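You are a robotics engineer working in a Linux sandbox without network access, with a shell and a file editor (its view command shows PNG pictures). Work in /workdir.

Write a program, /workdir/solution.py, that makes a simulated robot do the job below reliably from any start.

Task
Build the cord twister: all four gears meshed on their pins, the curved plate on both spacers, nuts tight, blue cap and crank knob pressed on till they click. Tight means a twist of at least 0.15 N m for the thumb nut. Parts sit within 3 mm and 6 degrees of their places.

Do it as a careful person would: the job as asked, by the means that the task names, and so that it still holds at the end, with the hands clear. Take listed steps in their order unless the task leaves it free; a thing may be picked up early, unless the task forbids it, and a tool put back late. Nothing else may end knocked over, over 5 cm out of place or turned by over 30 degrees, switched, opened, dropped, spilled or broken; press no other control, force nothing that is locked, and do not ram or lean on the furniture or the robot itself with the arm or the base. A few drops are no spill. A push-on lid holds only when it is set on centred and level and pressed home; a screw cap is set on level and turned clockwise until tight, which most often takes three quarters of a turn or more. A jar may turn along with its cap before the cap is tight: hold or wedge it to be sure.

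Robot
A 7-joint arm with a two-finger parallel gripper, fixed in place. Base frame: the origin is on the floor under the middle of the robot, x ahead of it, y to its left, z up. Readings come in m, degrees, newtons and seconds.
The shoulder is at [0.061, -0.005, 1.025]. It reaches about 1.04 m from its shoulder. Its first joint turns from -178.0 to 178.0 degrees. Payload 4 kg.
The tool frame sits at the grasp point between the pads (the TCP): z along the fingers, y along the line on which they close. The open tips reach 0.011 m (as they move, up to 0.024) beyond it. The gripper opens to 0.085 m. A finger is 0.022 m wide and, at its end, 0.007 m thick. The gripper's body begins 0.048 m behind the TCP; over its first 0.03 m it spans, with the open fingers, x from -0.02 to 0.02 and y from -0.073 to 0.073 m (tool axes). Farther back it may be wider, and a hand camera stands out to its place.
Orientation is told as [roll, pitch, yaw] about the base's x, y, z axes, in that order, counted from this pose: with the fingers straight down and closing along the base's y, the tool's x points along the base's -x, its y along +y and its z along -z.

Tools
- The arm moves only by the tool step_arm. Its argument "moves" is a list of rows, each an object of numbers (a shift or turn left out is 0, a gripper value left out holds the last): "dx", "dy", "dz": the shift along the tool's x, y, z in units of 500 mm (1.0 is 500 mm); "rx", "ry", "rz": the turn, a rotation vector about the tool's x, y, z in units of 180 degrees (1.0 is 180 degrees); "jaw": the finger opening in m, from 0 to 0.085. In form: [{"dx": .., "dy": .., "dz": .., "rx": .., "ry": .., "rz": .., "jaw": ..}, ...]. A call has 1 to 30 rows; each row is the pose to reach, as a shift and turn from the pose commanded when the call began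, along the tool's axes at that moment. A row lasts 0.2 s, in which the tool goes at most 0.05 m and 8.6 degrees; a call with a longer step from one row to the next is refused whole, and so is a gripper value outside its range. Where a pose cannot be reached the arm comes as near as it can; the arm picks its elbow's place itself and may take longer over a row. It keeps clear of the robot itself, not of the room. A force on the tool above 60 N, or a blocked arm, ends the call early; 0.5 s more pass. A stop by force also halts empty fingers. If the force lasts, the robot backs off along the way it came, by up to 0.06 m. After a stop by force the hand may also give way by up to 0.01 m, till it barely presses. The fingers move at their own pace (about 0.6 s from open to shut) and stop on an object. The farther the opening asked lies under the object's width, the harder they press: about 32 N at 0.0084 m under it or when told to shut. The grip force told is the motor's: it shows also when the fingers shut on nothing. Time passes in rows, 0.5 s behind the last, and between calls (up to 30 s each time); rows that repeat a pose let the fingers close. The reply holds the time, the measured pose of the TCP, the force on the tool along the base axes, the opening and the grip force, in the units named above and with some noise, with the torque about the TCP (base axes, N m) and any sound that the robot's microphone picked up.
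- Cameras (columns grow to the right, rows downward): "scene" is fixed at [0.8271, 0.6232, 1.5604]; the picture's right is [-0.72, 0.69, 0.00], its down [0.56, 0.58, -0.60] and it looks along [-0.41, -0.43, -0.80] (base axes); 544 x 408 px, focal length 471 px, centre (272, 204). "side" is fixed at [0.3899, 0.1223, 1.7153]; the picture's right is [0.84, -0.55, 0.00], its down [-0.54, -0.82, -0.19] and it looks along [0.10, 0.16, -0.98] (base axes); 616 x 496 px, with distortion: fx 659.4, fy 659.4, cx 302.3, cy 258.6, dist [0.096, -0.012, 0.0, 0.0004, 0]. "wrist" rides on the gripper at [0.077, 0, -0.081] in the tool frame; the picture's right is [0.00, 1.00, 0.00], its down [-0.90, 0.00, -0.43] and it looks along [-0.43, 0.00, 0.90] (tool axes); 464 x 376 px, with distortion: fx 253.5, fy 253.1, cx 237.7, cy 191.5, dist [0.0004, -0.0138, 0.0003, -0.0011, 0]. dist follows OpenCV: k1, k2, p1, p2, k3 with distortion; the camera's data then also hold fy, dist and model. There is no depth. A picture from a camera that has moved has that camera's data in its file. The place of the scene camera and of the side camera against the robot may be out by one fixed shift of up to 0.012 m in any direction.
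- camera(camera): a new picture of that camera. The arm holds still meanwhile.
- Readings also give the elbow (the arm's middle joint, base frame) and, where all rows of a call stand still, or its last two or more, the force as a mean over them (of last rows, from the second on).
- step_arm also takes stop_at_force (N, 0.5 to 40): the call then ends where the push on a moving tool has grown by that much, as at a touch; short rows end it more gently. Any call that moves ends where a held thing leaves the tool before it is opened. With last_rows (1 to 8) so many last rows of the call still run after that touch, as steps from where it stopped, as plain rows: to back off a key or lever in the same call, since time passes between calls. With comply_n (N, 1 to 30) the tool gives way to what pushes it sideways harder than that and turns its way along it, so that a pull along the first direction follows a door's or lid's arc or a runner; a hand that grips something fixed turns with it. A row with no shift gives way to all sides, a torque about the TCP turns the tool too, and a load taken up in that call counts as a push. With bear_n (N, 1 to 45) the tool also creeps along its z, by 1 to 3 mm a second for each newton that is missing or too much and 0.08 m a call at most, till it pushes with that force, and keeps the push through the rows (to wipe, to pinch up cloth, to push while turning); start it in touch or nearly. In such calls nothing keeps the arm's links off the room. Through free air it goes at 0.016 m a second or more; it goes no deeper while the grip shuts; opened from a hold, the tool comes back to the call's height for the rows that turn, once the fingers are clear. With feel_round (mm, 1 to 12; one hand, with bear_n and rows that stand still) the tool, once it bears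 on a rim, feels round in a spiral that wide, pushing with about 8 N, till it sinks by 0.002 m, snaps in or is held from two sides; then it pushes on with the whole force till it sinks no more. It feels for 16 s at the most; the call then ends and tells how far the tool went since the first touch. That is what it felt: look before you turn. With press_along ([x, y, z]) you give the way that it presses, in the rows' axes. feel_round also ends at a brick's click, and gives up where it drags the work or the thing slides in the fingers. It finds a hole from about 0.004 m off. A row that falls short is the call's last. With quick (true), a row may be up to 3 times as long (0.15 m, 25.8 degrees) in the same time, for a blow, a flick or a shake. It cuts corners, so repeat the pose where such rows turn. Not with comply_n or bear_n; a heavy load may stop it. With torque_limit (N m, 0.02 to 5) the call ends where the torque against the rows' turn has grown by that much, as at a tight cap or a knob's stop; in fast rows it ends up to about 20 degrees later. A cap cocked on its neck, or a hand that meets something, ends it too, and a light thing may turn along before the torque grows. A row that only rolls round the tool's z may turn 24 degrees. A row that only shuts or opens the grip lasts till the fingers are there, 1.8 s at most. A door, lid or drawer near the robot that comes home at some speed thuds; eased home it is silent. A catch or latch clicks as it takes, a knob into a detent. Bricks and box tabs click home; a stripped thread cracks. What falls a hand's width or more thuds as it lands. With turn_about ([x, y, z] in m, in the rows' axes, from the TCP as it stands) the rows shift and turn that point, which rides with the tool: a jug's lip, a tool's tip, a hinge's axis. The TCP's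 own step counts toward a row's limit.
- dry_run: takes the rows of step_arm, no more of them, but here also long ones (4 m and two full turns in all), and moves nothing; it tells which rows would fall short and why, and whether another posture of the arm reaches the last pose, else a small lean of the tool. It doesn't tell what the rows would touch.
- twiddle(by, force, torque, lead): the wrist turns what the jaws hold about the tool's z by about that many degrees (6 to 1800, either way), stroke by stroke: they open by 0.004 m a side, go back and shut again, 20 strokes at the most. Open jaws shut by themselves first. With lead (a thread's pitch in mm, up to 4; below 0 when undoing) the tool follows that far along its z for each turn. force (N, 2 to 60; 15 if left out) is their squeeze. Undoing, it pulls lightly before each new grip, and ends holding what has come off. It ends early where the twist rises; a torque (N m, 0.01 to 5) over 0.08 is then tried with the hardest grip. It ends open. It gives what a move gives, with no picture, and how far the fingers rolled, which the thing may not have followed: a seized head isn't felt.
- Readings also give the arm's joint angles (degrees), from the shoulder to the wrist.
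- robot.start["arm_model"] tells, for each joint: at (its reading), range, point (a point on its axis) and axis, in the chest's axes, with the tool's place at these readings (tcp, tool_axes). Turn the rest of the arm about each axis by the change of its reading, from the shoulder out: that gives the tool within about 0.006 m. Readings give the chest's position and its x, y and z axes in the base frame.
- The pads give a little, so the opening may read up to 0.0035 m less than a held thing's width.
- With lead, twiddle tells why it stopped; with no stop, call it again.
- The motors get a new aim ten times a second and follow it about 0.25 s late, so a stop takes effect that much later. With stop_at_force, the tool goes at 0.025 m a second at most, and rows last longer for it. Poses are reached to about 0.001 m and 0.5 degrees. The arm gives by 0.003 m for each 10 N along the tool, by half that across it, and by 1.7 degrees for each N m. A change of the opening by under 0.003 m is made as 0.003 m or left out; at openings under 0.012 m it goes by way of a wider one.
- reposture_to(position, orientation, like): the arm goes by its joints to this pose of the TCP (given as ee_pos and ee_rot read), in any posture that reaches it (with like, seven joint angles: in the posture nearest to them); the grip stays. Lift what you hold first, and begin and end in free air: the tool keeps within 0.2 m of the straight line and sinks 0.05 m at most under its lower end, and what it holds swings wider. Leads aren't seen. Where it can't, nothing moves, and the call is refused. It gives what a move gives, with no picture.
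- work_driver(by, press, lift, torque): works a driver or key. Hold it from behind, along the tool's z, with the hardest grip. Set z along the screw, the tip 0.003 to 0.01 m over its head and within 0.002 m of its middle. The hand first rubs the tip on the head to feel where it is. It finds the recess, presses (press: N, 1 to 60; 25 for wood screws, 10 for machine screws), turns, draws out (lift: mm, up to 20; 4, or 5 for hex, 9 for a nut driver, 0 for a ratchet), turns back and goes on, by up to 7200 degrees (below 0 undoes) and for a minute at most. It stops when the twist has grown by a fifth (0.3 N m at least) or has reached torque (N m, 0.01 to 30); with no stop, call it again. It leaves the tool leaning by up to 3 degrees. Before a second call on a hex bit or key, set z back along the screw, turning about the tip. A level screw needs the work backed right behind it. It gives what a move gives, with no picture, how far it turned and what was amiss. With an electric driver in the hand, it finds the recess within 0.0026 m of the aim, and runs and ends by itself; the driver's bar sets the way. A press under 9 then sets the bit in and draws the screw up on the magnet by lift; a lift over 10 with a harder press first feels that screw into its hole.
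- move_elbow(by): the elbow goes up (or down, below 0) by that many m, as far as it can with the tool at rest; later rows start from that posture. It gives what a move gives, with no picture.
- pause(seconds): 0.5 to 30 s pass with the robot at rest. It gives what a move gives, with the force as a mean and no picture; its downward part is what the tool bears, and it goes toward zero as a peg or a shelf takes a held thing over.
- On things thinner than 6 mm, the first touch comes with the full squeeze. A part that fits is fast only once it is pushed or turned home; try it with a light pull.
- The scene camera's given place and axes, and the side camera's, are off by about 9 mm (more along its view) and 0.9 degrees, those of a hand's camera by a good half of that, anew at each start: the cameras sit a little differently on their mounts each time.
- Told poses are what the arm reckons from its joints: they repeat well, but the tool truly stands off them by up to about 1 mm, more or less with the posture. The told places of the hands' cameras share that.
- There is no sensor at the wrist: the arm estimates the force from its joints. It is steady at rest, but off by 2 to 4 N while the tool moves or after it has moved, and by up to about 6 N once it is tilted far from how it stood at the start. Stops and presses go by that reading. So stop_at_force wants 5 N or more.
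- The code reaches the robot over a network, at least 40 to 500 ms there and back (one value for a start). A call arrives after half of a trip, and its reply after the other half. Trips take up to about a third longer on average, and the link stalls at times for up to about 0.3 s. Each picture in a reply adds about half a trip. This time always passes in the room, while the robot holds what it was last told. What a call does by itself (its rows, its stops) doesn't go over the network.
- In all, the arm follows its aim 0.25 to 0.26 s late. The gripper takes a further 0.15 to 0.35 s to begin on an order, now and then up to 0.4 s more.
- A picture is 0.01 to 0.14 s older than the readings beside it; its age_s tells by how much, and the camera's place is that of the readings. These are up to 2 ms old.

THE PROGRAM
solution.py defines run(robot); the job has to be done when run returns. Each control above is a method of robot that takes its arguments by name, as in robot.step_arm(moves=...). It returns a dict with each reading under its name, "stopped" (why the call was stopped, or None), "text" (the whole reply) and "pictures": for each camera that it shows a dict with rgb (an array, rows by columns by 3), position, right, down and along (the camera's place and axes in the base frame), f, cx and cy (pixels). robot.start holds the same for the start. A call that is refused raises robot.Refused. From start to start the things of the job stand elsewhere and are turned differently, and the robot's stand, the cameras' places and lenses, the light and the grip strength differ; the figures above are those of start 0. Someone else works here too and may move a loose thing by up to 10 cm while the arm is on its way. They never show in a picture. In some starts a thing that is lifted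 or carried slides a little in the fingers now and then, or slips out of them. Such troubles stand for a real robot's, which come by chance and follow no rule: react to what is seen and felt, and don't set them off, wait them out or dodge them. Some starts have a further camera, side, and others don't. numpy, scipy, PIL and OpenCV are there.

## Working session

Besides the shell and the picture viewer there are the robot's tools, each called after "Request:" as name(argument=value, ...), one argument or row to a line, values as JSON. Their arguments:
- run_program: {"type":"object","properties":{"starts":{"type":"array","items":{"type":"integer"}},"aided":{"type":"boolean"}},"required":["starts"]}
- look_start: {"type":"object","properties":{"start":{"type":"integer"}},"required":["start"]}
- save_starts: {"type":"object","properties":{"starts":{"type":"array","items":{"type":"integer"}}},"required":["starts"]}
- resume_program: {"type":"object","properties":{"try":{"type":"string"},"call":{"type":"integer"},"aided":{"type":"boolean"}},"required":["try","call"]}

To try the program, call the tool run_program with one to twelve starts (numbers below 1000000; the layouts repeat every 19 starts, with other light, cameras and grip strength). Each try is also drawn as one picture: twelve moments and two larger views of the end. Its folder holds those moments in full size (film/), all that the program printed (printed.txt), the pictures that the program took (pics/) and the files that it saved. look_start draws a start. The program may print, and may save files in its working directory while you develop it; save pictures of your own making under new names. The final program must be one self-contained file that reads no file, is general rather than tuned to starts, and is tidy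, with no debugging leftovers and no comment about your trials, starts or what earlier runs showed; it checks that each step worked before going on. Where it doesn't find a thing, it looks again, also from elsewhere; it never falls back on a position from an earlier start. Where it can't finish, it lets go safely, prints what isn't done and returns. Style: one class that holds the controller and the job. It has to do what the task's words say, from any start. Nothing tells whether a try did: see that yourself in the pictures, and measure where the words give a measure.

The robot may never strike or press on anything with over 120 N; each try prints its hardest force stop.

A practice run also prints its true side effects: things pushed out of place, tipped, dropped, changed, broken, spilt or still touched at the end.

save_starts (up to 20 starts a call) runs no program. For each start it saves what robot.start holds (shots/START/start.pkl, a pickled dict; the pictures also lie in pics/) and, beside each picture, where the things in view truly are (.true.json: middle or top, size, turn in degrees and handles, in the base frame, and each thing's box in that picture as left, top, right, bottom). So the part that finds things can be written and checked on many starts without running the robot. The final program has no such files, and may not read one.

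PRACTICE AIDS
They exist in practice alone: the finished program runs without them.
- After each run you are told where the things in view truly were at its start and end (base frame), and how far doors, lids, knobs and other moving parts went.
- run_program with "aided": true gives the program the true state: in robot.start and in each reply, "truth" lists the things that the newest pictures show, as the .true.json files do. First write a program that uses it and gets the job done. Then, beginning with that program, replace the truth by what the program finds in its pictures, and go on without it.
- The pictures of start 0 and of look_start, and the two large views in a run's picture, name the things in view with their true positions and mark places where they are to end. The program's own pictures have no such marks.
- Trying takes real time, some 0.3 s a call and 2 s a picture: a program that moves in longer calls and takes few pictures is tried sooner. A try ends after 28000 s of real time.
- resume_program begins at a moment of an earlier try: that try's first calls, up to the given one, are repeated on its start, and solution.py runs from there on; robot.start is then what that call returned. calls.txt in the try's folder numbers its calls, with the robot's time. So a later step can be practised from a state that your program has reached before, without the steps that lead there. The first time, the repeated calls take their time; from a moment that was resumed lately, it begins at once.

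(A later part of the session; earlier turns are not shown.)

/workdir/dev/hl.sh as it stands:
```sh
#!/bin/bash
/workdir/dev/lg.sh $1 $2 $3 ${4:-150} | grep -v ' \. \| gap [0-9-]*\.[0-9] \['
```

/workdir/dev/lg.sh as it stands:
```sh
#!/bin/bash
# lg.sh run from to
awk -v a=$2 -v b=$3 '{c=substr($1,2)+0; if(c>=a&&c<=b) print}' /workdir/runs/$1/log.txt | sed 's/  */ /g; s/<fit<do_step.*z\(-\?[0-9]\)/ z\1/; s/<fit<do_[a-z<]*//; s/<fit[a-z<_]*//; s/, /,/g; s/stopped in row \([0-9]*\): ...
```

Request:
run_program(
  starts=[114,115,116,118,120,121,122,123,124,125,127,128],
  aided=true,
)

```text
start 114: the program ran to its end; ended at 794 s after 615 calls; force stops 0; side effects: none; picture: runs/012_start114/film.png
truly, at the start (base frame, m): twister base middle [0.525, 0.383, 0.788], turned -45.0 degrees; big red gear middle [0.443, 0.601, 0.773], turned -62.0 degrees; white hook gear middle [0.614, 0.304, 0.782], turned 165.0 degrees; white hook gear middle [0.738, 0.175, 0.773], turned -89.0 degrees; white hook gear middle [0.472, 0.258, 0.778], turned -40.0 degrees; black spacer middle [0.66, 0.4, 0.757], turned -173.0 degrees; black spacer middle [0.416, 0.482, 0.766], turned 80.0 degrees; curved keeper plate middle [0.682, 0.258, 0.77], turned -135.0 degrees; thumb nut middle [0.351, 0.382, 0.758], turned -17.0 degrees; thumb nut middle [0.56, 0.204, 0.766], turned -59.0 degrees; blue hub cap middle [0.296, 0.455, 0.766], turned -131.0 degrees; crank knob middle [0.528, 0.539, 0.758], turned 61.0 degrees; grey felt board middle [0.52, 0.378, 0.76], turned -45.0 degrees
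truly, at the end (base frame, m): twister base middle [0.525, 0.383, 0.788], turned -46.0 degrees; big red gear middle [0.517, 0.374, 0.796], turned -136.0 degrees; white hook gear middle [0.554, 0.411, 0.805], turned 99.0 degrees; white hook gear middle [0.568, 0.374, 0.805], turned 19.0 degrees; white hook gear middle [0.517, 0.425, 0.805], turned 36.0 degrees; black spacer middle [0.477, 0.41, 0.788], turned -83.0 degrees; black spacer middle [0.552, 0.334, 0.788], turned 134.0 degrees; curved keeper plate middle [0.535, 0.391, 0.797], turned -46.0 degrees; thumb nut middle [0.477, 0.411, 0.814], turned -112.0 degrees; thumb nut middle [0.552, 0.334, 0.814], turned -112.0 degrees; blue hub cap middle [0.516, 0.374, 0.818], turned -159.0 degrees; crank knob middle [0.528, 0.539, 0.758], turned 61.0 degrees; counter key middle [0.578, 0.553, 0.807], slid to -0.0 (shut 0.0, open 0.005); winder crank middle [0.676, 0.492, 0.837], turned to 0.0 degrees (shut 0.0, open 360.0); number wheel middle [0.56, 0.566, 0.777], turned to -0.0 degrees (shut 0.0, open 360.0); row counter middle [0.566, 0.566, 0.775], turned -45.0 degrees
truly, parts that move: counter key slides from 0 (shut) to 5 (open) mm: -0 at the start, -0 to -0 on the way, -0 at the end; number wheel turns from 0 (shut) to 360 (open) degrees: -0 at the start, -0 to -0 on the way, -0 at the end; winder crank turns from 0 (shut) to 360 (open) degrees: 0 at the start, 0 to 0 on the way, 0 at the end; yellow weft row slides from 0 (shut) to 90 (open) mm: 60 at the start, 60 to 60 on the way, 60 at the end; winder spindle turns from 0 (shut) to 360 (open) degrees: 0 at the start, 0 to 0 on the way, 0 at the end; kitchen scale tare button slides from 0 (shut) to 2 (open) mm: -0 at the start, -0 to -0 on the way, -0 at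 the end
crank knob: the crank knob is no longer there
crank knob: the crank knob is no longer there
crank knob: the crank knob is no longer there
crank knob: the crank knob is no longer there
crank knob: no crank knob was found that can be taken
crank knob: the crank knob is no longer there
crank knob: no crank knob was found that can be taken
Not done, as the crank knob couldn't be fitted. Still to be fitted: crank knob.

start 115: the program ran to its end; ended at 774 s after 600 calls; force stops 0; side effects: none; picture: runs/012_start115/film.png
truly, at the start (base frame, m): twister base middle [0.525, 0.383, 0.788], turned -45.0 degrees; big red gear middle [0.409, 0.491, 0.773], turned 16.0 degrees; white hook gear middle [0.461, 0.29, 0.782], turned -55.0 degrees; white hook gear middle [0.572, 0.202, 0.782], turned -33.0 degrees; white hook gear middle [0.748, 0.169, 0.773], turned -139.0 degrees; black spacer middle [0.246, 0.506, 0.757], turned 12.0 degrees; black spacer middle [0.377, 0.651, 0.757], turned -154.0 degrees; curved keeper plate middle [0.682, 0.258, 0.77], turned -135.0 degrees; thumb nut middle [0.642, 0.129, 0.762], turned 46.0 degrees; thumb nut middle [0.595, 0.462, 0.761], turned -30.0 degrees; blue hub cap middle [0.351, 0.437, 0.766], turned 71.0 degrees; crank knob middle [0.433, 0.35, 0.767], turned 63.0 degrees
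truly, at the end (base frame, m): twister base middle [0.523, 0.383, 0.788], turned -45.0 degrees; big red gear middle [0.515, 0.375, 0.796], turned -136.0 degrees; white hook gear middle [0.515, 0.427, 0.805], turned 143.0 degrees; white hook gear middle [0.552, 0.411, 0.805], turned -46.0 degrees; white hook gear middle [0.567, 0.374, 0.805], turned 52.0 degrees; black spacer middle [0.475, 0.411, 0.788], turned -34.0 degrees; black spacer middle [0.551, 0.334, 0.788], turned -28.0 degrees; curved keeper plate middle [0.533, 0.392, 0.797], turned -45.0 degrees; thumb nut middle [0.551, 0.334, 0.814], turned -158.0 degrees; thumb nut middle [0.475, 0.411, 0.814], turned -66.0 degrees; blue hub cap middle [0.515, 0.375, 0.818], turned -104.0 degrees; crank knob middle [0.497, 0.358, 0.813], turned -105.0 degrees; grey felt board middle [0.519, 0.378, 0.76], turned -45.0 degrees; winder crank middle [0.676, 0.492, 0.837], turned to 0.0 degrees (shut 0.0, open 360.0); counter key middle [0.578, 0.553, 0.807], slid to -0.0 (shut 0.0, open 0.005); number wheel middle [0.56, 0.566, 0.777], turned to -0.0 degrees (shut 0.0, open 360.0)
truly, parts that move: counter key slides from 0 (shut) to 5 (open) mm: -0 at the start, -0 to -0 on the way, -0 at the end; number wheel turns from 0 (shut) to 360 (open) degrees: -0 at the start, -0 to -0 on the way, -0 at the end; winder crank turns from 0 (shut) to 360 (open) degrees: 0 at the start, 0 to 0 on the way, 0 at the end; winder spindle turns from 0 (shut) to 360 (open) degrees: 0 at the start, 0 to 0 on the way, 0 at the end; kitchen scale tare button slides from 0 (shut) to 2 (open) mm: -0 at the start, -0 to -0 on the way, -0 at the end
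thumb nut: the fingers met something beside the thumb nut
crank knob: the fingers met something beside the crank knob
The cord twister is built.

start 116: the program ran to its end; ended at 818 s after 472 calls; force stops 0; side effects: none; picture: runs/012_start116/film.png
truly, at the start (base frame, m): twister base middle [0.525, 0.383, 0.788], turned -45.0 degrees; big red gear middle [0.272, 0.564, 0.764], turned 40.0 degrees; white hook gear middle [0.675, 0.363, 0.782], turned 138.0 degrees; white hook gear middle [0.332, 0.419, 0.782], turned -134.0 degrees; white hook gear middle [0.61, 0.458, 0.778], turned 162.0 degrees; black spacer middle [0.382, 0.659, 0.757], turned 25.0 degrees; black spacer middle [0.34, 0.628, 0.757], turned -172.0 degrees; curved keeper plate middle [0.682, 0.258, 0.77], turned -135.0 degrees; thumb nut middle [0.755, 0.19, 0.757], turned 75.0 degrees; thumb nut middle [0.655, 0.148, 0.761], turned -8.0 degrees; blue hub cap middle [0.421, 0.537, 0.766], turned 159.0 degrees; crank knob middle [0.547, 0.493, 0.765], turned 47.0 degrees; grey felt board middle [0.52, 0.378, 0.76], turned -45.0 degrees; winder crank middle [0.676, 0.492, 0.837], turned to 0.0 degrees (shut 0.0, open 360.0); counter key middle [0.578, 0.553, 0.807], slid to -0.0 (shut 0.0, open 0.005); number wheel middle [0.56, 0.566, 0.777], turned to -0.0 degrees (shut 0.0, open 360.0)
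truly, at the end (base frame, m): twister base middle [0.525, 0.383, 0.788], turned -45.0 degrees; big red gear middle [0.516, 0.375, 0.796], turned -135.0 degrees; white hook gear middle [0.568, 0.375, 0.805], turned -17.0 degrees; white hook gear middle [0.516, 0.426, 0.805], turned -72.0 degrees; white hook gear middle [0.553, 0.411, 0.805], turned 138.0 degrees; black spacer middle [0.552, 0.334, 0.788], turned 69.0 degrees; black spacer middle [0.476, 0.41, 0.788], turned -77.0 degrees; curved keeper plate middle [0.534, 0.392, 0.797], turned -45.0 degrees; thumb nut middle [0.552, 0.335, 0.814], turned -110.0 degrees; thumb nut middle [0.476, 0.411, 0.814], turned 141.0 degrees; blue hub cap middle [0.516, 0.375, 0.818], turned -125.0 degrees; crank knob middle [0.499, 0.358, 0.813], turned -105.0 degrees; grey felt board middle [0.52, 0.378, 0.76], turned -45.0 degrees; winder crank middle [0.676, 0.492, 0.837], turned to 0.0 degrees (shut 0.0, open 360.0); counter key middle [0.578, 0.553, 0.807], slid to -0.0 (shut 0.0, open 0.005); number wheel middle [0.56, 0.566, 0.777], turned to -0.0 degrees (shut 0.0, open 360.0)
truly, parts that move: winder crank turns from 0 (shut) to 360 (open) degrees: 0 at the start, 0 to 0 on the way, 0 at the end; counter key slides from 0 (shut) to 5 (open) mm: -0 at the start, -0 to -0 on the way, -0 at the end; number wheel turns from 0 (shut) to 360 (open) degrees: -0 at the start, -0 to -0 on the way, -0 at the end; yellow weft row slides from 0 (shut) to 90 (open) mm: 60 at the start, 60 to 60 on the way, 60 at the end; winder spindle turns from 0 (shut) to 360 (open) degrees: 0 at the start, 0 to 0 on the way, 0 at the end; kitchen scale tare button slides from 0 (shut) to 2 (open) mm: -0 at the start, -0 to -0 on the way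, -0 at the end
black spacer: the fingers missed the black spacer
The cord twister is built.

start 118: the program ran to its end; ended at 816 s after 472 calls; force stops 0; side effects: none; picture: runs/012_start118/film.png
truly, at the start (base frame, m): twister base middle [0.525, 0.383, 0.788], turned -45.0 degrees; big red gear middle [0.292, 0.588, 0.764], turned -43.0 degrees; white hook gear middle [0.698, 0.123, 0.773], turned -21.0 degrees; white hook gear middle [0.551, 0.174, 0.777], turned 163.0 degrees; white hook gear middle [0.667, 0.374, 0.782], turned -129.0 degrees; black spacer middle [0.432, 0.353, 0.766], turned 96.0 degrees; black spacer middle [0.447, 0.598, 0.766], turned 51.0 degrees; curved keeper plate middle [0.682, 0.258, 0.77], turned -135.0 degrees; thumb nut middle [0.559, 0.253, 0.766], turned -52.0 degrees; thumb nut middle [0.625, 0.163, 0.766], turned -45.0 degrees; blue hub cap middle [0.36, 0.483, 0.766], turned 172.0 degrees; crank knob middle [0.37, 0.654, 0.759], turned 29.0 degrees
truly, at the end (base frame, m): twister base middle [0.525, 0.384, 0.788], turned -45.0 degrees; big red gear middle [0.516, 0.375, 0.796], turned -123.0 degrees; white hook gear middle [0.516, 0.427, 0.805], turned 12.0 degrees; white hook gear middle [0.553, 0.412, 0.805], turned -104.0 degrees; white hook gear middle [0.569, 0.375, 0.805], turned 102.0 degrees; black spacer middle [0.477, 0.411, 0.788], turned 3.0 degrees; black spacer middle [0.553, 0.335, 0.788], turned 93.0 degrees; curved keeper plate middle [0.534, 0.393, 0.797], turned -45.0 degrees; thumb nut middle [0.553, 0.335, 0.814], turned -13.0 degrees; thumb nut middle [0.477, 0.411, 0.814], turned -56.0 degrees; blue hub cap middle [0.517, 0.375, 0.818], turned -73.0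 degrees; crank knob middle [0.503, 0.355, 0.813], turned -141.0 degrees; grey felt board middle [0.52, 0.379, 0.76], turned -45.0 degrees; winder crank middle [0.676, 0.492, 0.837], turned to 0.0 degrees (shut 0.0, open 360.0); counter key middle [0.578, 0.553, 0.807], slid to -0.0 (shut 0.0, open 0.005); number wheel middle [0.56, 0.566, 0.777], turned to -0.0 degrees (shut 0.0, open 360.0)
truly, parts that move: counter key slides from 0 (shut) to 5 (open) mm: -0 at the start, -0 to -0 on the way, -0 at the end; number wheel turns from 0 (shut) to 360 (open) degrees: -0 at the start, -0 to -0 on the way, -0 at the end; winder crank turns from 0 (shut) to 360 (open) degrees: 0 at the start, 0 to 0 on the way, 0 at the end; yellow weft row slides from 0 (shut) to 90 (open) mm: 60 at the start, 60 to 60 on the way, 60 at the end; winder spindle turns from 0 (shut) to 360 (open) degrees: 0 at the start, 0 to 0 on the way, 0 at the end; kitchen scale tare button slides from 0 (shut) to 2 (open) mm: -0 at the start, -0 to -0 on the way, -0 at the end
The cord twister is built.

start 120: the program ran to its end; ended at 630 s after 443 calls; force stops 0; side effects: none; picture: runs/012_start120/film.png
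truly, at the start (base frame, m): twister base middle [0.56, 0.348, 0.788], turned -45.0 degrees; big red gear middle [0.477, 0.47, 0.773], turned 135.0 degrees; white hook gear middle [0.834, 0.193, 0.773], turned 51.0 degrees; white hook gear middle [0.766, 0.141, 0.773], turned 175.0 degrees; white hook gear middle [0.54, 0.231, 0.782], turned 61.0 degrees; black spacer middle [0.416, 0.424, 0.766], turned 64.0 degrees; black spacer middle [0.343, 0.427, 0.766], turned -1.0 degrees; curved keeper plate middle [0.718, 0.223, 0.77], turned -135.0 degrees; thumb nut middle [0.401, 0.366, 0.766], turned 123.0 degrees; thumb nut middle [0.696, 0.073, 0.757], turned -160.0 degrees; blue hub cap middle [0.6, 0.466, 0.759], turned -42.0 degrees; crank knob middle [0.355, 0.563, 0.758], turned -152.0 degrees; grey felt board middle [0.555, 0.343, 0.76], turned -45.0 degrees; winder crank middle [0.711, 0.457, 0.837], turned to 0.0 degrees (shut 0.0, open 360.0); counter key middle [0.614, 0.518, 0.807], slid to -0.0 (shut 0.0, open 0.005); number wheel middle [0.595, 0.531, 0.777], turned to -0.0 degrees (shut 0.0, open 360.0)
truly, at the end (base frame, m): twister base middle [0.56, 0.348, 0.788], turned -45.0 degrees; big red gear middle [0.551, 0.34, 0.796], turned -153.0 degrees; white hook gear middle [0.588, 0.376, 0.805], turned 68.0 degrees; white hook gear middle [0.603, 0.34, 0.805], turned -81.0 degrees; white hook gear middle [0.552, 0.391, 0.805], turned 151.0 degrees; black spacer middle [0.512, 0.376, 0.788], turned 168.0 degrees; black spacer middle [0.588, 0.299, 0.788], turned 32.0 degrees; curved keeper plate middle [0.569, 0.357, 0.797], turned -45.0 degrees; thumb nut middle [0.587, 0.3, 0.814], turned 179.0 degrees; thumb nut middle [0.511, 0.376,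 0.814], turned 149.0 degrees; blue hub cap middle [0.551, 0.34, 0.818], turned -101.0 degrees; crank knob middle [0.53, 0.329, 0.813], turned 166.0 degrees; grey felt board middle [0.555, 0.343, 0.76], turned -45.0 degrees; counter key middle [0.614, 0.518, 0.807], slid to -0.0 (shut 0.0, open 0.005); number wheel middle [0.595, 0.531, 0.777], turned to -0.0 degrees (shut 0.0, open 360.0); row counter middle [0.601, 0.531, 0.775], turned -45.0 degrees
truly, parts that move: winder crank turns from 0 (shut) to 360 (open) degrees: 0 at the start, 0 to 0 on the way, 0 at the end; counter key slides from 0 (shut) to 5 (open) mm: -0 at the start, -0 to -0 on the way, -0 at the end; number wheel turns from 0 (shut) to 360 (open) degrees: -0 at the start, -0 to -0 on the way, -0 at the end; yellow weft row slides from 0 (shut) to 90 (open) mm: 60 at the start, 60 to 60 on the way, 60 at the end; winder spindle turns from 0 (shut) to 360 (open) degrees: 0 at the start, 0 to 0 on the way, 0 at the end; kitchen scale tare button slides from 0 (shut) to 2 (open) mm: -0 at the start, -0 to -0 on the way, -0 at the end
The cord twister is built.

start 121: the program ran to its end; ended at 789 s after 490 calls; force stops 0; side effects: none; picture: runs/012_start121/film.png
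truly, at the start (base frame, m): twister base middle [0.505, 0.321, 0.787], turned -134.0 degrees; big red gear middle [0.408, 0.457, 0.773], turned 63.0 degrees; white hook gear middle [0.689, 0.301, 0.782], turned -45.0 degrees; white hook gear middle [0.589, 0.203, 0.782], turned -4.0 degrees; white hook gear middle [0.748, 0.112, 0.773], turned 88.0 degrees; black spacer middle [0.616, 0.444, 0.757], turned -24.0 degrees; black spacer middle [0.387, 0.363, 0.766], turned 65.0 degrees; curved keeper plate middle [0.718, 0.223, 0.77], turned -135.0 degrees; thumb nut middle [0.689, 0.07, 0.757], turned 89.0 degrees; thumb nut middle [0.641, 0.387, 0.766], turned 57.0 degrees; blue hub cap middle [0.407, 0.606, 0.757], turned 98.0 degrees; crank knob middle [0.281, 0.463, 0.759], turned 178.0 degrees
truly, at the end (base frame, m): twister base middle [0.506, 0.321, 0.787], turned -134.0 degrees; big red gear middle [0.497, 0.329, 0.795], turned 145.0 degrees; white hook gear middle [0.534, 0.294, 0.804], turned 167.0 degrees; white hook gear middle [0.549, 0.331, 0.805], turned -75.0 degrees; white hook gear middle [0.498, 0.277, 0.803], turned 85.0 degrees; black spacer middle [0.532, 0.37, 0.788], turned -39.0 degrees; black spacer middle [0.457, 0.292, 0.786], turned 103.0 degrees; curved keeper plate middle [0.515, 0.312, 0.796], turned -134.0 degrees; thumb nut middle [0.592, 0.299, 0.766], turned -73.0 degrees; thumb nut middle [0.532, 0.37, 0.814], turned -165.0 degrees; blue hub cap middle [0.496, 0.329, 0.817], turned 45.0 degrees; crank knob middle [0.477, 0.343, 0.812], turned 131.0 degrees; grey felt board middle [0.555, 0.343, 0.76], turned -45.0 degrees; counter key middle [0.614, 0.518, 0.807], slid to -0.0 (shut 0.0, open 0.005); number wheel middle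 [0.595, 0.53, 0.777], turned to -0.0 degrees (shut 0.0, open 360.0); row counter middle [0.601, 0.53, 0.775], turned -45.0 degrees
truly, parts that move: counter key slides from 0 (shut) to 5 (open) mm: -0 at the start, -0 to -0 on the way, -0 at the end; number wheel turns from 0 (shut) to 360 (open) degrees: -0 at the start, -0 to -0 on the way, -0 at the end; winder crank turns from 0 (shut) to 360 (open) degrees: 0 at the start, 0 to 0 on the way, 0 at the end; winder spindle turns from 0 (shut) to 360 (open) degrees: 0 at the start, 0 to 0 on the way, 0 at the end; kitchen scale tare button slides from 0 (shut) to 2 (open) mm: -0 at the start, -0 to -0 on the way, -0 at the end
thumb nut: the thumb nut slipped out of the fingers
The cord twister is built.

start 122: the program ran to its end; ended at 926 s after 672 calls; force stops 1, the hardest at 60 N; side effects: none; picture: runs/012_start122/film.png
truly, at the start (base frame, m): twister base middle [0.489, 0.419, 0.788], turned -45.0 degrees; big red gear middle [0.247, 0.607, 0.764], turned 92.0 degrees; white hook gear middle [0.367, 0.505, 0.782], turned 149.0 degrees; white hook gear middle [0.763, 0.257, 0.773], turned 61.0 degrees; white hook gear middle [0.547, 0.236, 0.782], turned 35.0 degrees; black spacer middle [0.389, 0.395, 0.766], turned 159.0 degrees; black spacer middle [0.601, 0.466, 0.757], turned 20.0 degrees; curved keeper plate middle [0.647, 0.294, 0.77], turned -135.0 degrees; thumb nut middle [0.611, 0.175, 0.761], turned -94.0 degrees; thumb nut middle [0.334, 0.419, 0.766], turned 18.0 degrees; blue hub cap middle [0.443, 0.331, 0.766], turned -59.0 degrees; crank knob middle [0.458, 0.607, 0.758], turned 61.0 degrees; grey felt board middle [0.484, 0.414, 0.76],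 turned -45.0 degrees
truly, at the end (base frame, m): twister base middle [0.489, 0.418, 0.788], turned -45.0 degrees; big red gear middle [0.48, 0.41, 0.796], turned -135.0 degrees; white hook gear middle [0.518, 0.447, 0.805], turned 100.0 degrees; white hook gear middle [0.532, 0.41, 0.805], turned 55.0 degrees; white hook gear middle [0.481, 0.461, 0.805], turned 108.0 degrees; black spacer middle [0.44, 0.446, 0.788], turned 121.0 degrees; black spacer middle [0.516, 0.37, 0.788], turned -47.0 degrees; curved keeper plate middle [0.499, 0.428, 0.797], turned -45.0 degrees; thumb nut middle [0.44, 0.446, 0.814], turned -64.0 degrees; thumb nut middle [0.516, 0.37, 0.814], turned -35.0 degrees; blue hub cap middle [0.48, 0.41, 0.818], turned -77.0 degrees; crank knob middle [0.454, 0.737, 0.759], turned -100.0 degrees; counter key middle [0.543, 0.589, 0.807], slid to -0.0 (shut 0.0, open 0.005); winder spindle middle [0.717, 0.605, 0.838], turned to 0.0 degrees (shut 0.0, open 360.0); cone of yarn middle [0.526, 0.746, 0.809], turned -45.0 degrees; winder crank middle [0.64, 0.528, 0.837], turned to 0.0 degrees (shut 0.0, open 360.0)
truly, parts that move: counter key slides from 0 (shut) to 5 (open) mm: -0 at the start, -0 to -0 on the way, -0 at the end; number wheel turns from 0 (shut) to 360 (open) degrees: -0 at the start, -0 to -0 on the way, -0 at the end; winder crank turns from 0 (shut) to 360 (open) degrees: 0 at the start, 0 to 0 on the way, 0 at the end; yellow weft row slides from 0 (shut) to 90 (open) mm: 60 at the start, 60 to 60 on the way, 60 at the end; winder spindle turns from 0 (shut) to 360 (open) degrees: 0 at the start, 0 to 0 on the way, 0 at the end; kitchen scale tare button slides from 0 (shut) to 2 (open) mm: -0 at the start, -0 to -0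 on the way, -0 at the end
curved plate: the curved plate doesn't sit on its place
crank knob: the hand was stopped on its way
crank knob: the crank knob slipped out of the fingers
crank knob: no crank knob was found that can be taken
crank knob: no crank knob was found that can be taken
crank knob: the crank knob slipped out of the fingers
crank knob: no crank knob was found that can be taken
crank knob: the fingers missed the crank knob
Not done, as the crank knob couldn't be fitted. Still to be fitted: crank knob.

start 123: the program ran to its end; ended at 797 s after 544 calls; force stops 0; side effects: none; picture: runs/012_start123/film.png
truly, at the start (base frame, m): twister base middle [0.489, 0.348, 0.788], turned -45.0 degrees; big red gear middle [0.308, 0.605, 0.764], turned -146.0 degrees; white hook gear middle [0.678, 0.109, 0.773], turned -65.0 degrees; white hook gear middle [0.543, 0.455, 0.778], turned 54.0 degrees; white hook gear middle [0.532, 0.157, 0.782], turned 157.0 degrees; black spacer middle [0.425, 0.571, 0.757], turned -68.0 degrees; black spacer middle [0.252, 0.444, 0.766], turned -175.0 degrees; curved keeper plate middle [0.647, 0.223, 0.77], turned -135.0 degrees; thumb nut middle [0.43, 0.275, 0.766], turned 174.0 degrees; thumb nut middle [0.623, 0.056, 0.757], turned 134.0 degrees; blue hub cap middle [0.26, 0.398, 0.757], turned 132.0 degrees; crank knob middle [0.385, 0.272, 0.758], turned -122.0 degrees; grey felt board middle [0.484, 0.343, 0.76], turned -45.0 degrees; counter key middle [0.543, 0.518, 0.807], slid to -0.0 (shut 0.0, open 0.005); number wheel middle [0.524, 0.531, 0.777], turned to -0.0 degrees (shut 0.0, open 360.0); row counter middle [0.53, 0.531, 0.775], turned -45.0 degrees
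truly, at the end (base frame, m): twister base middle [0.49, 0.349, 0.788], turned -45.0 degrees; big red gear middle [0.482, 0.34, 0.796], turned -136.0 degrees; white hook gear middle [0.518, 0.377, 0.805], turned -117.0 degrees; white hook gear middle [0.534, 0.34, 0.805], turned -21.0 degrees; white hook gear middle [0.482, 0.392, 0.805], turned -109.0 degrees; black spacer middle [0.517, 0.3, 0.788], turned -131.0 degrees; black spacer middle [0.442, 0.376, 0.788], turned -81.0 degrees; curved keeper plate middle [0.5, 0.358, 0.797], turned -45.0 degrees; thumb nut middle [0.441, 0.376, 0.814], turned 113.0 degrees; thumb nut middle [0.518, 0.3, 0.814], turned -160.0 degrees; blue hub cap middle [0.482, 0.34, 0.818], turned 138.0 degrees; crank knob middle [0.464, 0.323, 0.813], turned 131.0 degrees; grey felt board middle [0.485, 0.343, 0.76], turned -45.0 degrees; winder crank middle [0.64, 0.457, 0.837], turned to 0.0 degrees (shut 0.0, open 360.0); counter key middle [0.543, 0.518, 0.807], slid to -0.0 (shut 0.0, open 0.005); number wheel middle [0.524, 0.531, 0.777], turned to -0.0 degrees (shut 0.0, open 360.0)
truly, parts that move: counter key slides from 0 (shut) to 5 (open) mm: -0 at the start, -0 to -0 on the way, -0 at the end; number wheel turns from 0 (shut) to 360 (open) degrees: -0 at the start, -0 to -0 on the way, -0 at the end; winder crank turns from 0 (shut) to 360 (open) degrees: 0 at the start, 0 to 0 on the way, 0 at the end; winder spindle turns from 0 (shut) to 360 (open) degrees: 0 at the start, 0 to 0 on the way, 0 at the end; kitchen scale tare button slides from 0 (shut) to 2 (open) mm: -0 at the start, -0 to -0 on the way, -0 at the end
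black spacer: the fingers missed the black spacer
crank knob: the fingers missed the crank knob
The cord twister is built.

start 124: the program ran to its end; ended at 589 s after 455 calls; force stops 0; side effects: none; picture: runs/012_start124/film.png
truly, at the start (base frame, m): twister base middle [0.563, 0.346, 0.788], turned -44.0 degrees; big red gear middle [0.379, 0.6, 0.764], turned 50.0 degrees; white hook gear middle [0.515, 0.523, 0.782], turned 53.0 degrees; white hook gear middle [0.696, 0.376, 0.778], turned -120.0 degrees; white hook gear middle [0.445, 0.283, 0.778], turned 119.0 degrees; black spacer middle [0.402, 0.388, 0.766], turned 40.0 degrees; black spacer middle [0.502, 0.275, 0.766], turned -164.0 degrees; curved keeper plate middle [0.724, 0.224, 0.77], turned -134.0 degrees; thumb nut middle [0.638, 0.258, 0.766], turned 140.0 degrees; thumb nut middle [0.772, 0.142, 0.757], turned -128.0 degrees; blue hub cap middle [0.405, 0.448, 0.766], turned 100.0 degrees; crank knob middle [0.537, 0.248, 0.767], turned -18.0 degrees
truly, at the end (base frame, m): twister base middle [0.563, 0.345, 0.788], turned -44.0 degrees; big red gear middle [0.555, 0.337, 0.796], turned -172.0 degrees; white hook gear middle [0.591, 0.375, 0.805], turned 52.0 degrees; white hook gear middle [0.607, 0.338, 0.805], turned -177.0 degrees; white hook gear middle [0.553, 0.389, 0.805], turned -12.0 degrees; black spacer middle [0.591, 0.298, 0.788], turned 118.0 degrees; black spacer middle [0.513, 0.372, 0.788], turned 169.0 degrees; curved keeper plate middle [0.573, 0.355, 0.797], turned -44.0 degrees; thumb nut middle [0.592, 0.297, 0.814], turned 92.0 degrees; thumb nut middle [0.514, 0.372, 0.814], turned -124.0 degrees; blue hub cap middle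 [0.555, 0.337, 0.818], turned 176.0 degrees; crank knob middle [0.531, 0.334, 0.813], turned -174.0 degrees; grey felt board middle [0.559, 0.341, 0.76], turned -44.0 degrees; winder crank middle [0.711, 0.457, 0.837], turned to 0.0 degrees (shut 0.0, open 360.0); counter key middle [0.614, 0.518, 0.807], slid to -0.0 (shut 0.0, open 0.005); number wheel middle [0.595, 0.531, 0.777], turned to -0.0 degrees (shut 0.0, open 360.0)
truly, parts that move: counter key slides from 0 (shut) to 5 (open) mm: -0 at the start, -0 to -0 on the way, -0 at the end; number wheel turns from 0 (shut) to 360 (open) degrees: -0 at the start, -0 to -0 on the way, -0 at the end; winder crank turns from 0 (shut) to 360 (open) degrees: 0 at the start, 0 to 0 on the way, 0 at the end; yellow weft row slides from 0 (shut) to 90 (open) mm: 60 at the start, 60 to 60 on the way, 60 at the end; winder spindle turns from 0 (shut) to 360 (open) degrees: 0 at the start, 0 to 0 on the way, 0 at the end; kitchen scale tare button slides from 0 (shut) to 2 (open) mm: -0 at the start, -0 to -0 on the way, -0 at the end
The cord twister is built.

start 125: the program ran to its end; ended at 870 s after 543 calls; force stops 0; side effects: none; picture: runs/012_start125/film.png
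truly, at the start (base frame, m): twister base middle [0.603, 0.34, 0.788], turned -134.0 degrees; big red gear middle [0.328, 0.464, 0.764], turned -61.0 degrees; white hook gear middle [0.725, 0.265, 0.782], turned -45.0 degrees; white hook gear middle [0.626, 0.166, 0.782], turned -112.0 degrees; white hook gear middle [0.694, 0.104, 0.782], turned 46.0 degrees; black spacer middle [0.517, 0.508, 0.766], turned -143.0 degrees; black spacer middle [0.493, 0.401, 0.766], turned 56.0 degrees; curved keeper plate middle [0.753, 0.188, 0.77], turned -135.0 degrees; thumb nut middle [0.516, 0.218, 0.758], turned 102.0 degrees; thumb nut middle [0.786, 0.081, 0.757], turned -79.0 degrees; blue hub cap middle [0.441, 0.347, 0.766], turned -127.0 degrees; crank knob middle [0.423, 0.445, 0.767], turned 35.0 degrees; grey felt board middle [0.59, 0.308, 0.76], turned -45.0 degrees
truly, at the end (base frame, m): twister base middle [0.603, 0.34, 0.788], turned -134.0 degrees; big red gear middle [0.595, 0.348, 0.796], turned 134.0 degrees; white hook gear middle [0.595, 0.296, 0.805], turned 42.0 degrees; white hook gear middle [0.632, 0.312, 0.805], turned 160.0 degrees; white hook gear middle [0.647, 0.35, 0.805], turned 25.0 degrees; black spacer middle [0.63, 0.389, 0.788], turned -124.0 degrees; black spacer middle [0.555, 0.311, 0.788], turned 94.0 degrees; curved keeper plate middle [0.613, 0.331, 0.797], turned -134.0 degrees; thumb nut middle [0.63, 0.389, 0.814], turned -12.0 degrees; thumb nut middle [0.555, 0.311, 0.814], turned 88.0 degrees; blue hub cap middle [0.594, 0.348, 0.818], turned -131.0 degrees; crank knob middle [0.577, 0.366, 0.813], turned -62.0 degrees; grey felt board middle [0.591, 0.308, 0.76], turned -45.0 degrees; counter key middle [0.649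, 0.483, 0.807], slid to -0.0 (shut 0.0, open 0.005); winder crank middle [0.746, 0.422, 0.837], turned to 0.0 degrees (shut 0.0, open 360.0); number wheel middle [0.63, 0.495, 0.777], turned to -0.0 degrees (shut 0.0, open 360.0)
truly, parts that move: counter key slides from 0 (shut) to 5 (open) mm: -0 at the start, -0 to -0 on the way, -0 at the end; number wheel turns from 0 (shut) to 360 (open) degrees: -0 at the start, -0 to -0 on the way, -0 at the end; winder crank turns from 0 (shut) to 360 (open) degrees: 0 at the start, 0 to 0 on the way, 0 at the end; yellow weft row slides from 0 (shut) to 90 (open) mm: 60 at the start, 60 to 60 on the way, 60 at the end; winder spindle turns from 0 (shut) to 360 (open) degrees: 0 at the start, 0 to 0 on the way, 0 at the end; kitchen scale tare button slides from 0 (shut) to 2 (open) mm: -0 at the start, -0 to -0 on the way, -0 at the end
white hook gear: the white hook gear isn't where it was
crank knob: the crank knob didn't find its place
The cord twister is built.

start 127: the program ran to its end; ended at 839 s after 572 calls; force stops 0; side effects: none; picture: runs/012_start127/film.png
truly, at the start (base frame, m): twister base middle [0.544, 0.359, 0.788], turned -136.0 degrees; big red gear middle [0.499, 0.569, 0.77], turned 116.0 degrees; white hook gear middle [0.689, 0.301, 0.782], turned -45.0 degrees; white hook gear middle [0.646, 0.132, 0.782], turned 59.0 degrees; white hook gear middle [0.573, 0.21, 0.782], turned -124.0 degrees; black spacer middle [0.599, 0.288, 0.766], turned 35.0 degrees; black spacer middle [0.408, 0.322, 0.758], turned 138.0 degrees; curved keeper plate middle [0.718, 0.223, 0.77], turned -135.0 degrees; thumb nut middle [0.483, 0.25, 0.758], turned 14.0 degrees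; thumb nut middle [0.783, 0.134, 0.757], turned -64.0 degrees; blue hub cap middle [0.36, 0.401, 0.766], turned 180.0 degrees; crank knob middle [0.336, 0.524, 0.759], turned -179.0 degrees; grey felt board middle [0.555, 0.343, 0.76], turned -45.0 degrees; winder crank middle [0.711, 0.457, 0.837], turned to 0.0 degrees (shut 0.0, open 360.0)
truly, at the end (base frame, m): twister base middle [0.545, 0.36, 0.788], turned -136.0 degrees; big red gear middle [0.537, 0.368, 0.796], turned 122.0 degrees; white hook gear middle [0.536, 0.316, 0.805], turned -13.0 degrees; white hook gear middle [0.588, 0.367, 0.805], turned 43.0 degrees; white hook gear middle [0.572, 0.331, 0.805], turned -147.0 degrees; black spacer middle [0.496, 0.333, 0.788], turned -36.0 degrees; black spacer middle [0.573, 0.407, 0.788], turned -127.0 degrees; curved keeper plate middle [0.554, 0.35, 0.797], turned -136.0 degrees; thumb nut middle [0.573, 0.408, 0.814], turned 98.0 degrees; thumb nut middle [0.496, 0.333, 0.814], turned 70.0 degrees; blue hub cap middle [0.536, 0.368, 0.818], turned -177.0 degrees; crank knob middle [0.524, 0.389, 0.813], turned 105.0 degrees; grey felt board middle [0.555, 0.343, 0.76], turned -45.0 degrees; counter key middle [0.614, 0.518, 0.807], slid to -0.0 (shut 0.0, open 0.005); winder crank middle [0.711, 0.457, 0.837], turned to 0.0 degrees (shut 0.0, open 360.0); number wheel middle [0.595, 0.531, 0.777], turned to -0.0 degrees (shut 0.0, open 360.0)
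truly, parts that move: winder crank turns from 0 (shut) to 360 (open) degrees: 0 at the start, 0 to 0 on the way, 0 at the end; counter key slides from 0 (shut) to 5 (open) mm: -0 at the start, -0 to -0 on the way, -0 at the end; number wheel turns from 0 (shut) to 360 (open) degrees: -0 at the start, -0 to -0 on the way, -0 at the end; winder spindle turns from 0 (shut) to 360 (open) degrees: 0 at the start, 0 to 0 on the way, 0 at the end; kitchen scale tare button slides from 0 (shut) to 2 (open) mm: -0 at the start, -0 to -0 on the way, -0 at the end
black spacer: the black spacer isn't where it was
The cord twister is built.

start 128: the program ran to its end; ended at 753 s after 446 calls; force stops 0; side effects: none; picture: runs/012_start128/film.png
truly, at the start (base frame, m): twister base middle [0.592, 0.328, 0.788], turned -46.0 degrees; big red gear middle [0.464, 0.433, 0.773], turned -100.0 degrees; white hook gear middle [0.732, 0.057, 0.773], turned 19.0 degrees; white hook gear middle [0.84, 0.134, 0.773], turned 91.0 degrees; white hook gear middle [0.664, 0.415, 0.778], turned -4.0 degrees; black spacer middle [0.3, 0.432, 0.757], turned 80.0 degrees; black spacer middle [0.49, 0.29, 0.766], turned -145.0 degrees; curved keeper plate middle [0.748, 0.201, 0.77], turned -136.0 degrees; thumb nut middle [0.673, 0.247, 0.766], turned -2.0 degrees; thumb nut middle [0.662, 0.137, 0.766], turned 85.0 degrees; blue hub cap middle [0.517, 0.538, 0.766], turned 158.0 degrees; crank knob middle [0.339, 0.477, 0.758], turned 71.0 degrees; grey felt board middle [0.587, 0.324, 0.76], turned -46.0 degrees; counter key middle [0.649, 0.483, 0.807], slid to -0.0 (shut 0.0, open 0.005); winder crank middle [0.746, 0.422, 0.837], turned to 0.0 degrees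 (shut 0.0, open 360.0)
truly, at the end (base frame, m): twister base middle [0.592, 0.329, 0.788], turned -46.0 degrees; big red gear middle [0.584, 0.321, 0.796], turned -140.0 degrees; white hook gear middle [0.585, 0.373, 0.805], turned 77.0 degrees; white hook gear middle [0.636, 0.319, 0.805], turned -159.0 degrees; white hook gear middle [0.621, 0.356, 0.805], turned -5.0 degrees; black spacer middle [0.545, 0.358, 0.788], turned -168.0 degrees; black spacer middle [0.619, 0.28, 0.788], turned 79.0 degrees; curved keeper plate middle [0.602, 0.338, 0.797], turned -46.0 degrees; thumb nut middle [0.544, 0.358, 0.814], turned 37.0 degrees; thumb nut middle [0.619, 0.28, 0.814], turned 132.0 degrees; blue hub cap middle [0.584, 0.321, 0.818], turned 52.0 degrees; crank knob middle [0.565, 0.305, 0.813], turned -128.0 degrees; grey felt board middle [0.587, 0.324, 0.76], turned -46.0 degrees; counter key middle [0.649, 0.483, 0.807], slid to -0.0 (shut 0.0, open 0.005); winder crank middle [0.746, 0.422, 0.837], turned to 0.0 degrees (shut 0.0, open 360.0); number wheel middle [0.63, 0.495, 0.777], turned to -0.0 degrees (shut 0.0, open 360.0)
truly, parts that move: counter key slides from 0 (shut) to 5 (open) mm: -0 at the start, -0 to -0 on the way, -0 at the end; winder crank turns from 0 (shut) to 360 (open) degrees: 0 at the start, 0 to 0 on the way, 0 at the end; number wheel turns from 0 (shut) to 360 (open) degrees: -0 at the start, -0 to -0 on the way, -0 at the end; winder spindle turns from 0 (shut) to 360 (open) degrees: 0 at the start, 0 to 0 on the way, 0 at the end; kitchen scale tare button slides from 0 (shut) to 2 (open) mm: -0 at the start, -0 to -0 on the way, -0 at the end; yellow weft row slides from 0 (shut) to 90 (open) mm: 60 at the start,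 60 to 60 on the way, 60 at the end
The cord twister is built.
```

```bash
cd /workdir && grep -n "STEP crank" runs/012_start114/log.txt; dev/hl.sh 012_start114 0 2000 | sed -n '/STEP crank/,$p' | head -60
```

```text
410:c387 t538 ==== STEP crank knob 0 real 894
c387 t538 ==== STEP crank knob 0 real 894
c396 t556 LOCATE p100 crank knob 0.65 merit 1.26 err [ 0.8 -1.2 0.9] tilt 90/90
c396 t556 PLAN 5.63 0/-4 > 0/-41 gap 8.00 stage t89
c400 t562 PICK p102 0.32 moved [0.4 0.2 0. ] err [ 0.9 -1.3 0.9] tilt 90/90 w 68.4 miss [0. 0. 0.] [0. 0. 0.]
c400 t562 #### RECOVER 1
c427 t582 REFIT True [66. 62. 66. 70. 52. 62.] [-0.1 -1.2 0.1] yaw 0.1 phase -0.2
c427 t582 STOCK knob:43/83@502,551 knob:23/43@660,663
c433 t594 LOCATE p117 crank knob 0.64 merit 1.27 err [ 1.1 -1.2 1.2] tilt 90/90
c433 t594 PLAN 5.70 0/-4 > 0/-17 gap 8.00 stage t89
c436 t599 PICK p119 0.31 moved [0.1 0.1 0. ] err [ 1.1 -1.5 1.2] tilt 90/90 w 68.4 miss [0. 0. 0.] [0. 0. 0.]
c436 t599 #### RECOVER 2
c463 t620 REFIT True [70. 68. 63. 80. 62. 63.] [-0.1 0.1 0.1] yaw -0.2 phase 0.4
c463 t620 STOCK knob:49/81@502,551 knob:45/31@494,330
c469 t632 LOCATE p134 crank knob 0.65 merit 1.31 err [ 1.3 -1.4 1.3] tilt 90/90
c469 t632 PLAN 5.75 0/-4 > 0/-17 gap 8.00 stage t89
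c473 t638 PICK p136 0.32 moved [-0. 0.6 -0. ] err [ 1.1 -1.1 1.3] tilt 90/90 w 68.4 miss [0. 0. 0.] [0. 0. 0.]
c473 t638 #### RECOVER 3
c500 t660 REFIT True [76. 71. 75. 67. 69. 63.] [ 0.3 -0.2 -0.3] yaw 0.1 phase -0.3
c500 t660 STOCK knob:37/86@502,551
c506 t672 LOCATE p151 crank knob 0.67 merit 1.23 err [ 0.9 -1.3 0.2] tilt 90/90
c506 t672 PLAN 5.49 0/-4 > 0/-17 gap 8.00 stage t89
c510 t678 PICK p153 0.31 moved [-0.4 0.1 0. ] err [ 0.3 -1.5 0.2] tilt 90/90 w 68.4 miss [0. 0. 0.] [0. 0. 0.]
c510 t678 #### RECOVER 4
c537 t699 REFIT True [71. 68. 71. 69. 66. 69.] [-0. -0. 0.1] yaw 0.1 phase -0.0
c537 t699 STOCK knob:41/84@502,551
c544 t713 LOCATE p168 crank knob 0.66 merit 1.26 err [ 1. -1.5 0.6] tilt 90/90
c544 t713 #### RECOVER 5
c571 t736 REFIT True [73. 66. 72. 78. 66. 62.] [0.1 0.2 0. ] yaw -0.1 phase 0.2
c571 t736 STOCK knob:47/79@502,551 knob:51/30@494,330
c577 t748 LOCATE p184 crank knob 0.63 merit 1.27 err [ 1.3 -1.4 0.5] tilt 90/90
c577 t748 PLAN 5.65 0/-4 > 0/-17 gap 8.00 stage t89
c581 t756 PICK p186 0.31 moved [-0.2 0.4 0. ] err [ 1. -1.2 0.5] tilt 90/90 w 68.4 miss [0. 0. 0.] [0. 0. 0.]
c581 t756 #### RECOVER 6
c608 t778 REFIT True [73. 74. 74. 68. 65. 65.] [-0.1 -0.2 -0.2] yaw -0.0 phase -0.0
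c608 t778 STOCK knob:40/82@502,551
c614 t790 LOCATE p201 crank knob 0.64 merit 1.24 err [ 1.3 -1.4 0.7] tilt 90/90
c615 t794 END real 1274
```

```bash
cd /workdir && dev/hl.sh 012_start122 0 2000 | sed -n '/STEP curved/,/STEP thumb nut 0/p;/STEP crank/,$p' | head -90; cat dev/pv.py
```

```text
c242 t369 ==== STEP curved plate 0 real 609
c251 t381 LOCATE p68 curved plate 0.89 merit 1.53 err [-0.2 -0.4 -0.5] tilt 0/0 yaw -0.1
c251 t381 PLAN 1.36 0/20 > 0/90 gap 11.00 seat
c257 t392 PICK p70 0.88 moved [-0.4 -0. 0.1] err [-0.5 -0.4 -0.4] tilt 0/0 yaw 0.0 w 32.0 miss [ 0.3 -0.3 0.9] [-0. -0.1 0.2]
c261 t397 HOLD p71 0.66 slid 0.58 [ 0.3 1. -0.2] [ 0.3 -0.1 -0.3] err [-0.4 -0.2 0.1] tilt 0/0 yaw 0.6
c261 t397 REFIT True [76. 71.] [ 0.2 -0.2 0.3] yaw -0.3 phase 0.1
c275 t417 REFIT True [68. 72. 70. 75. 74. 78.] [-0.2 -0. -0. ] yaw 0.2 phase -0.0
c275 t417 SEEN p74 curved plate 0.35 [0.2 0.2 6.1] err [-0.2 0.1 6.7] tilt 2/3 yaw -0.0
c275 t417 #### RECOVER 1
c305 t446 REFIT True [63. 63. 72. 70. 65. 57.] [ 0.3 -0.2 -0.6] yaw -0.2 phase -0.1
c305 t446 STOCK nut:73/91@334,419 cap:66/82@442,331 nut:62/82@607,178 knob:50/84@431,620 late:36/63@480,409 knob:27/51@635,700 nut:21/44@345,593
c311 t463 LOCATE p89 curved plate 0.57 merit 1.00 err [-0.7 -0.6 0.2] tilt 2/3 yaw -0.0
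c311 t463 PLAN 1.79 -2/-89 > 0/-89 gap 11.00 seat
c318 t478 PICK p91 0.69 moved [-0.2 0.2 -0.3] err [-0.8 -0.5 -0.1] tilt 2/3 yaw -0.3 w 32.5 miss [-0. 0.4 0.1] [-0. 0.2 -0.2]
c322 t482 HOLD p92 0.74 slid 0.66 [-0.5 -0.2 0.2] [-0.3 0.9 0.3] err [-1.1 0.1 -0.8] tilt 1/1 yaw -0.4
c322 t482 REFIT True [64. 72.] [-0.8 0.2 0.1] yaw 0.3 phase -0.1
c336 t502 REFIT True [70. 75. 73. 76. 78. 78.] [0.6 0.2 0.3] yaw -0.1 phase 0.1
c336 t502 SEEN p95 curved plate 0.80 [ 0.1 0.5 -0.4] err [ 0.2 0.4 -0.8] tilt 4/3 yaw 0.1
c336 t502 ==== STEP thumb nut 0 real 816
c446 t650 ==== STEP crank knob 0 real 1037
c455 t667 LOCATE p121 crank knob 0.77 merit 1.35 err [ 0.1 -0. 0.9] tilt 90/90
c455 t667 PLAN 6.00 10/-11 > 10/-22 gap 8.00 stage t89
c463 t679 PICK p123 0.81 moved [0.1 0.4 0. ] err [0.2 0.3 0.9] tilt 90/90 w 59.3 miss [ 0.7 0.1 -0.3] [-0.2 0.2 -0.3]
c464 t680 #### RECOVER 1
c465 t682 #### RECOVER 2
c492 t705 REFIT True [68. 66. 85. 89. 78. 66.] [ 0.2 -0.2 -0.3] yaw -0.2 phase 0.2
c492 t705 STOCK knob:37/27@458,366 knob:34/26@518,475
c498 t717 LOCATE p138 crank knob 0.19 merit 0.65 err [ -25.9 -335.7 19.2] tilt 90/90
c504 t726 LOCATE p141 crank knob 0.25 merit 0.61 err [ 38.8 -244.7 15.3] tilt 90/90
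c504 t726 #### RECOVER 3
c531 t751 REFIT True [73. 69. 78. 82. 80. 68.] [ 0.3 0. -0.4] yaw 0.2 phase -0.6
c531 t751 STOCK knob:46/83@425,741 knob:25/30@275,563
c537 t763 LOCATE p157 crank knob 0.78 merit 1.30 err [ 0.3 -0.2 0.5] tilt 90/90
c544 t772 LOCATE p160 crank knob 0.16 merit 0.57 err [-198.7 -188.8 -2.4] tilt 90/90
c544 t772 #### RECOVER 4
c572 t798 REFIT True [75. 73. 78. 78. 78. 75.] [-0.3 -0.1 0.1] yaw -0.1 phase 0.2
c572 t798 STOCK knob:49/87@425,742 knob:30/57@576,671
c578 t811 LOCATE p176 crank knob 0.82 merit 1.37 err [ 0.1 -0.2 1.1] tilt 90/90
c584 t817 LOCATE p179 crank knob 0.63 merit 0.88 err [143.5 -48.6 -0.5] tilt 90/90
c584 t817 PLAN 2.70 30/2 > -59/127 gap 11.00 seat
c591 t830 PICK p181 0.54 moved [ 1. 0. -0.] err [144.4 -48.5 -0.5] tilt 90/90 w 0.0 miss [0.3 0.7 0.1] [-0.1 -0.2 -0.1]
c591 t830 #### RECOVER 5
c619 t853 REFIT True [70. 64. 76. 88. 74. 60.] [0. 0. 0.5] yaw -0.1 phase 0.3
c619 t853 STOCK knob:35/21@517,474
c625 t865 LOCATE p196 crank knob 0.27 merit 0.56 err [ 38.2 -244.4 15.2] tilt 90/90
c625 t865 #### RECOVER 6
c652 t893 REFIT True [72. 72. 81. 83. 77. 72.] [ 0.3 0.1 -0.5] yaw 0.1 phase -0.4
c652 t893 STOCK knob:45/82@425,741 knob:22/49@626,718
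c658 t906 LOCATE p212 crank knob 0.83 merit 1.28 err [ 0.2 -0.2 0.2] tilt 90/90
c664 t912 LOCATE p215 crank knob 0.52 merit 0.72 err [158.3 -42.4 0.9] tilt 90/90
c664 t912 PLAN 2.30 30/8 > -59/129 gap 11.00 seat
c671 t924 PICK p217 0.54 moved [ 1.1 0.3 -0. ] err [159.4 -42.1 0.9] tilt 90/90 w 28.1 miss [ 0.7 -0.7 0.2] [ 0. -0.2 -0.2]
c672 t926 END real 1441
exec(open('/workdir/dev/lib.py').read())
# pv.py run scale idx... ('o' suffix: overlay found, 'c' crop about found)
V=views_of(sys.argv[1]); sc=float(sys.argv[2]); ims=[]
for a in sys.argv[3:]:
    i=int(a.rstrip('oc')); v=V[i]; f=next((w.l['found'] for w in V[i:i+3] if 'found' in w.l),None)
    K=KN[f[0]] if f else None; it=[(K.solids,f[1])] if 'o' in a else ()
    if 'c' in a: r=int(max(K.radius,K.top/2)*1.5*250/np.linalg.norm(f[1][:3,3]-v.pose[:3,3]))+15; ims.append(crop(v,apply(f[1],K.middle),r,160*sc/r,it))
    elif it: ims.append(overlay(v,[(S,inverse(v.pose)@P) for S,P in it],sc=sc,box=(0,0,464,376)))
    else: ims.append(cv2.resize(v.rgb.astype(np.uint8),None,fx=sc,fy=sc))
sheet(ims,'/workdir/v/a.png',min(len(ims),int(1400//max(i.shape[1] for i in ims))),1.,sys.argv[3:])
```

```bash
cd /workdir && export OMP_NUM_THREADS=1 && python3 dev/pv.py 012_start114 1.4 100 100oc 102 102oc && cp v/a.png v/b.png; dev/lg.sh 012_start122 455 466 220; python3 dev/pv.py 012_start122 1.4 121 123 123oc 157 179 181
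```

```text
c455 t667 LOCATE p121 crank knob 0.77 merit 1.35 err [ 0.1 -0. 0.9] tilt 90/90
c455 t667 PLAN 6.00 10/-11 > 10/-22 gap 8.00 stage t89
c456 t670 . travel<pick<pick z56.9 F [2.3,-0.1,-0.3] w85.3 q [51,51,0,67,0,49,4] 
c457 t671 . travel<pick<pick z57.9 F [1.0,-1.6,-0.8] w68.4 q [57,60,2,46,-3,63,-9] 
c458 t672 . travel<pick<pick z44.8 F [2.0,-0.5,1.1] w68.4 q [56,60,2,47,-3,61,-9] 
c460 t674 . pick<pick z9.1 F [1.9,-0.2,0.8] w68.4 q [57,64,2,47,-3,58,-10] 
c461 t675 . pick<pick z-6.9 F [0.0,-1.3,0.5] w68.4 q [57,65,2,47,-3,57,-9] 
c462 t677 . set_jaw<pick<pick z-7.3 F [-0.1,-1.1,0.5] w59.3 q [57,65,2,47,-3,57,-9] 
c463 t679 . pick<pick z8.0 F [1.9,-0.4,1.0] w59.3 q [57,64,2,47,-3,58,-9] 
c463 t679 PICK p123 0.81 moved [0.1 0.4 0. ] err [0.2 0.3 0.9] tilt 90/90 w 59.3 miss [ 0.7 0.1 -0.3] [-0.2 0.2 -0.3]
c464 t680 . travel<set_down z61.1 F [1.5,-0.9,-0.8] w41.6 q [57,60,2,44,-2,64,-10] stopped in row 2: the held thing left the tool; the commanded pose is 
c464 t680 #### RECOVER 1
c465 t682 . rise<set_aside<recover<recover z94.0 F [2.4,0.8,0.5] w0.0 q [57,59,2,41,-2,69,-10] 
c465 t682 #### RECOVER 2
c466 t682 . rise<recover<recover<do_step z93.3 F [1.9,0.7,0.4] w0.0 q [57,59,2,41,-2,68,-10] 
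```

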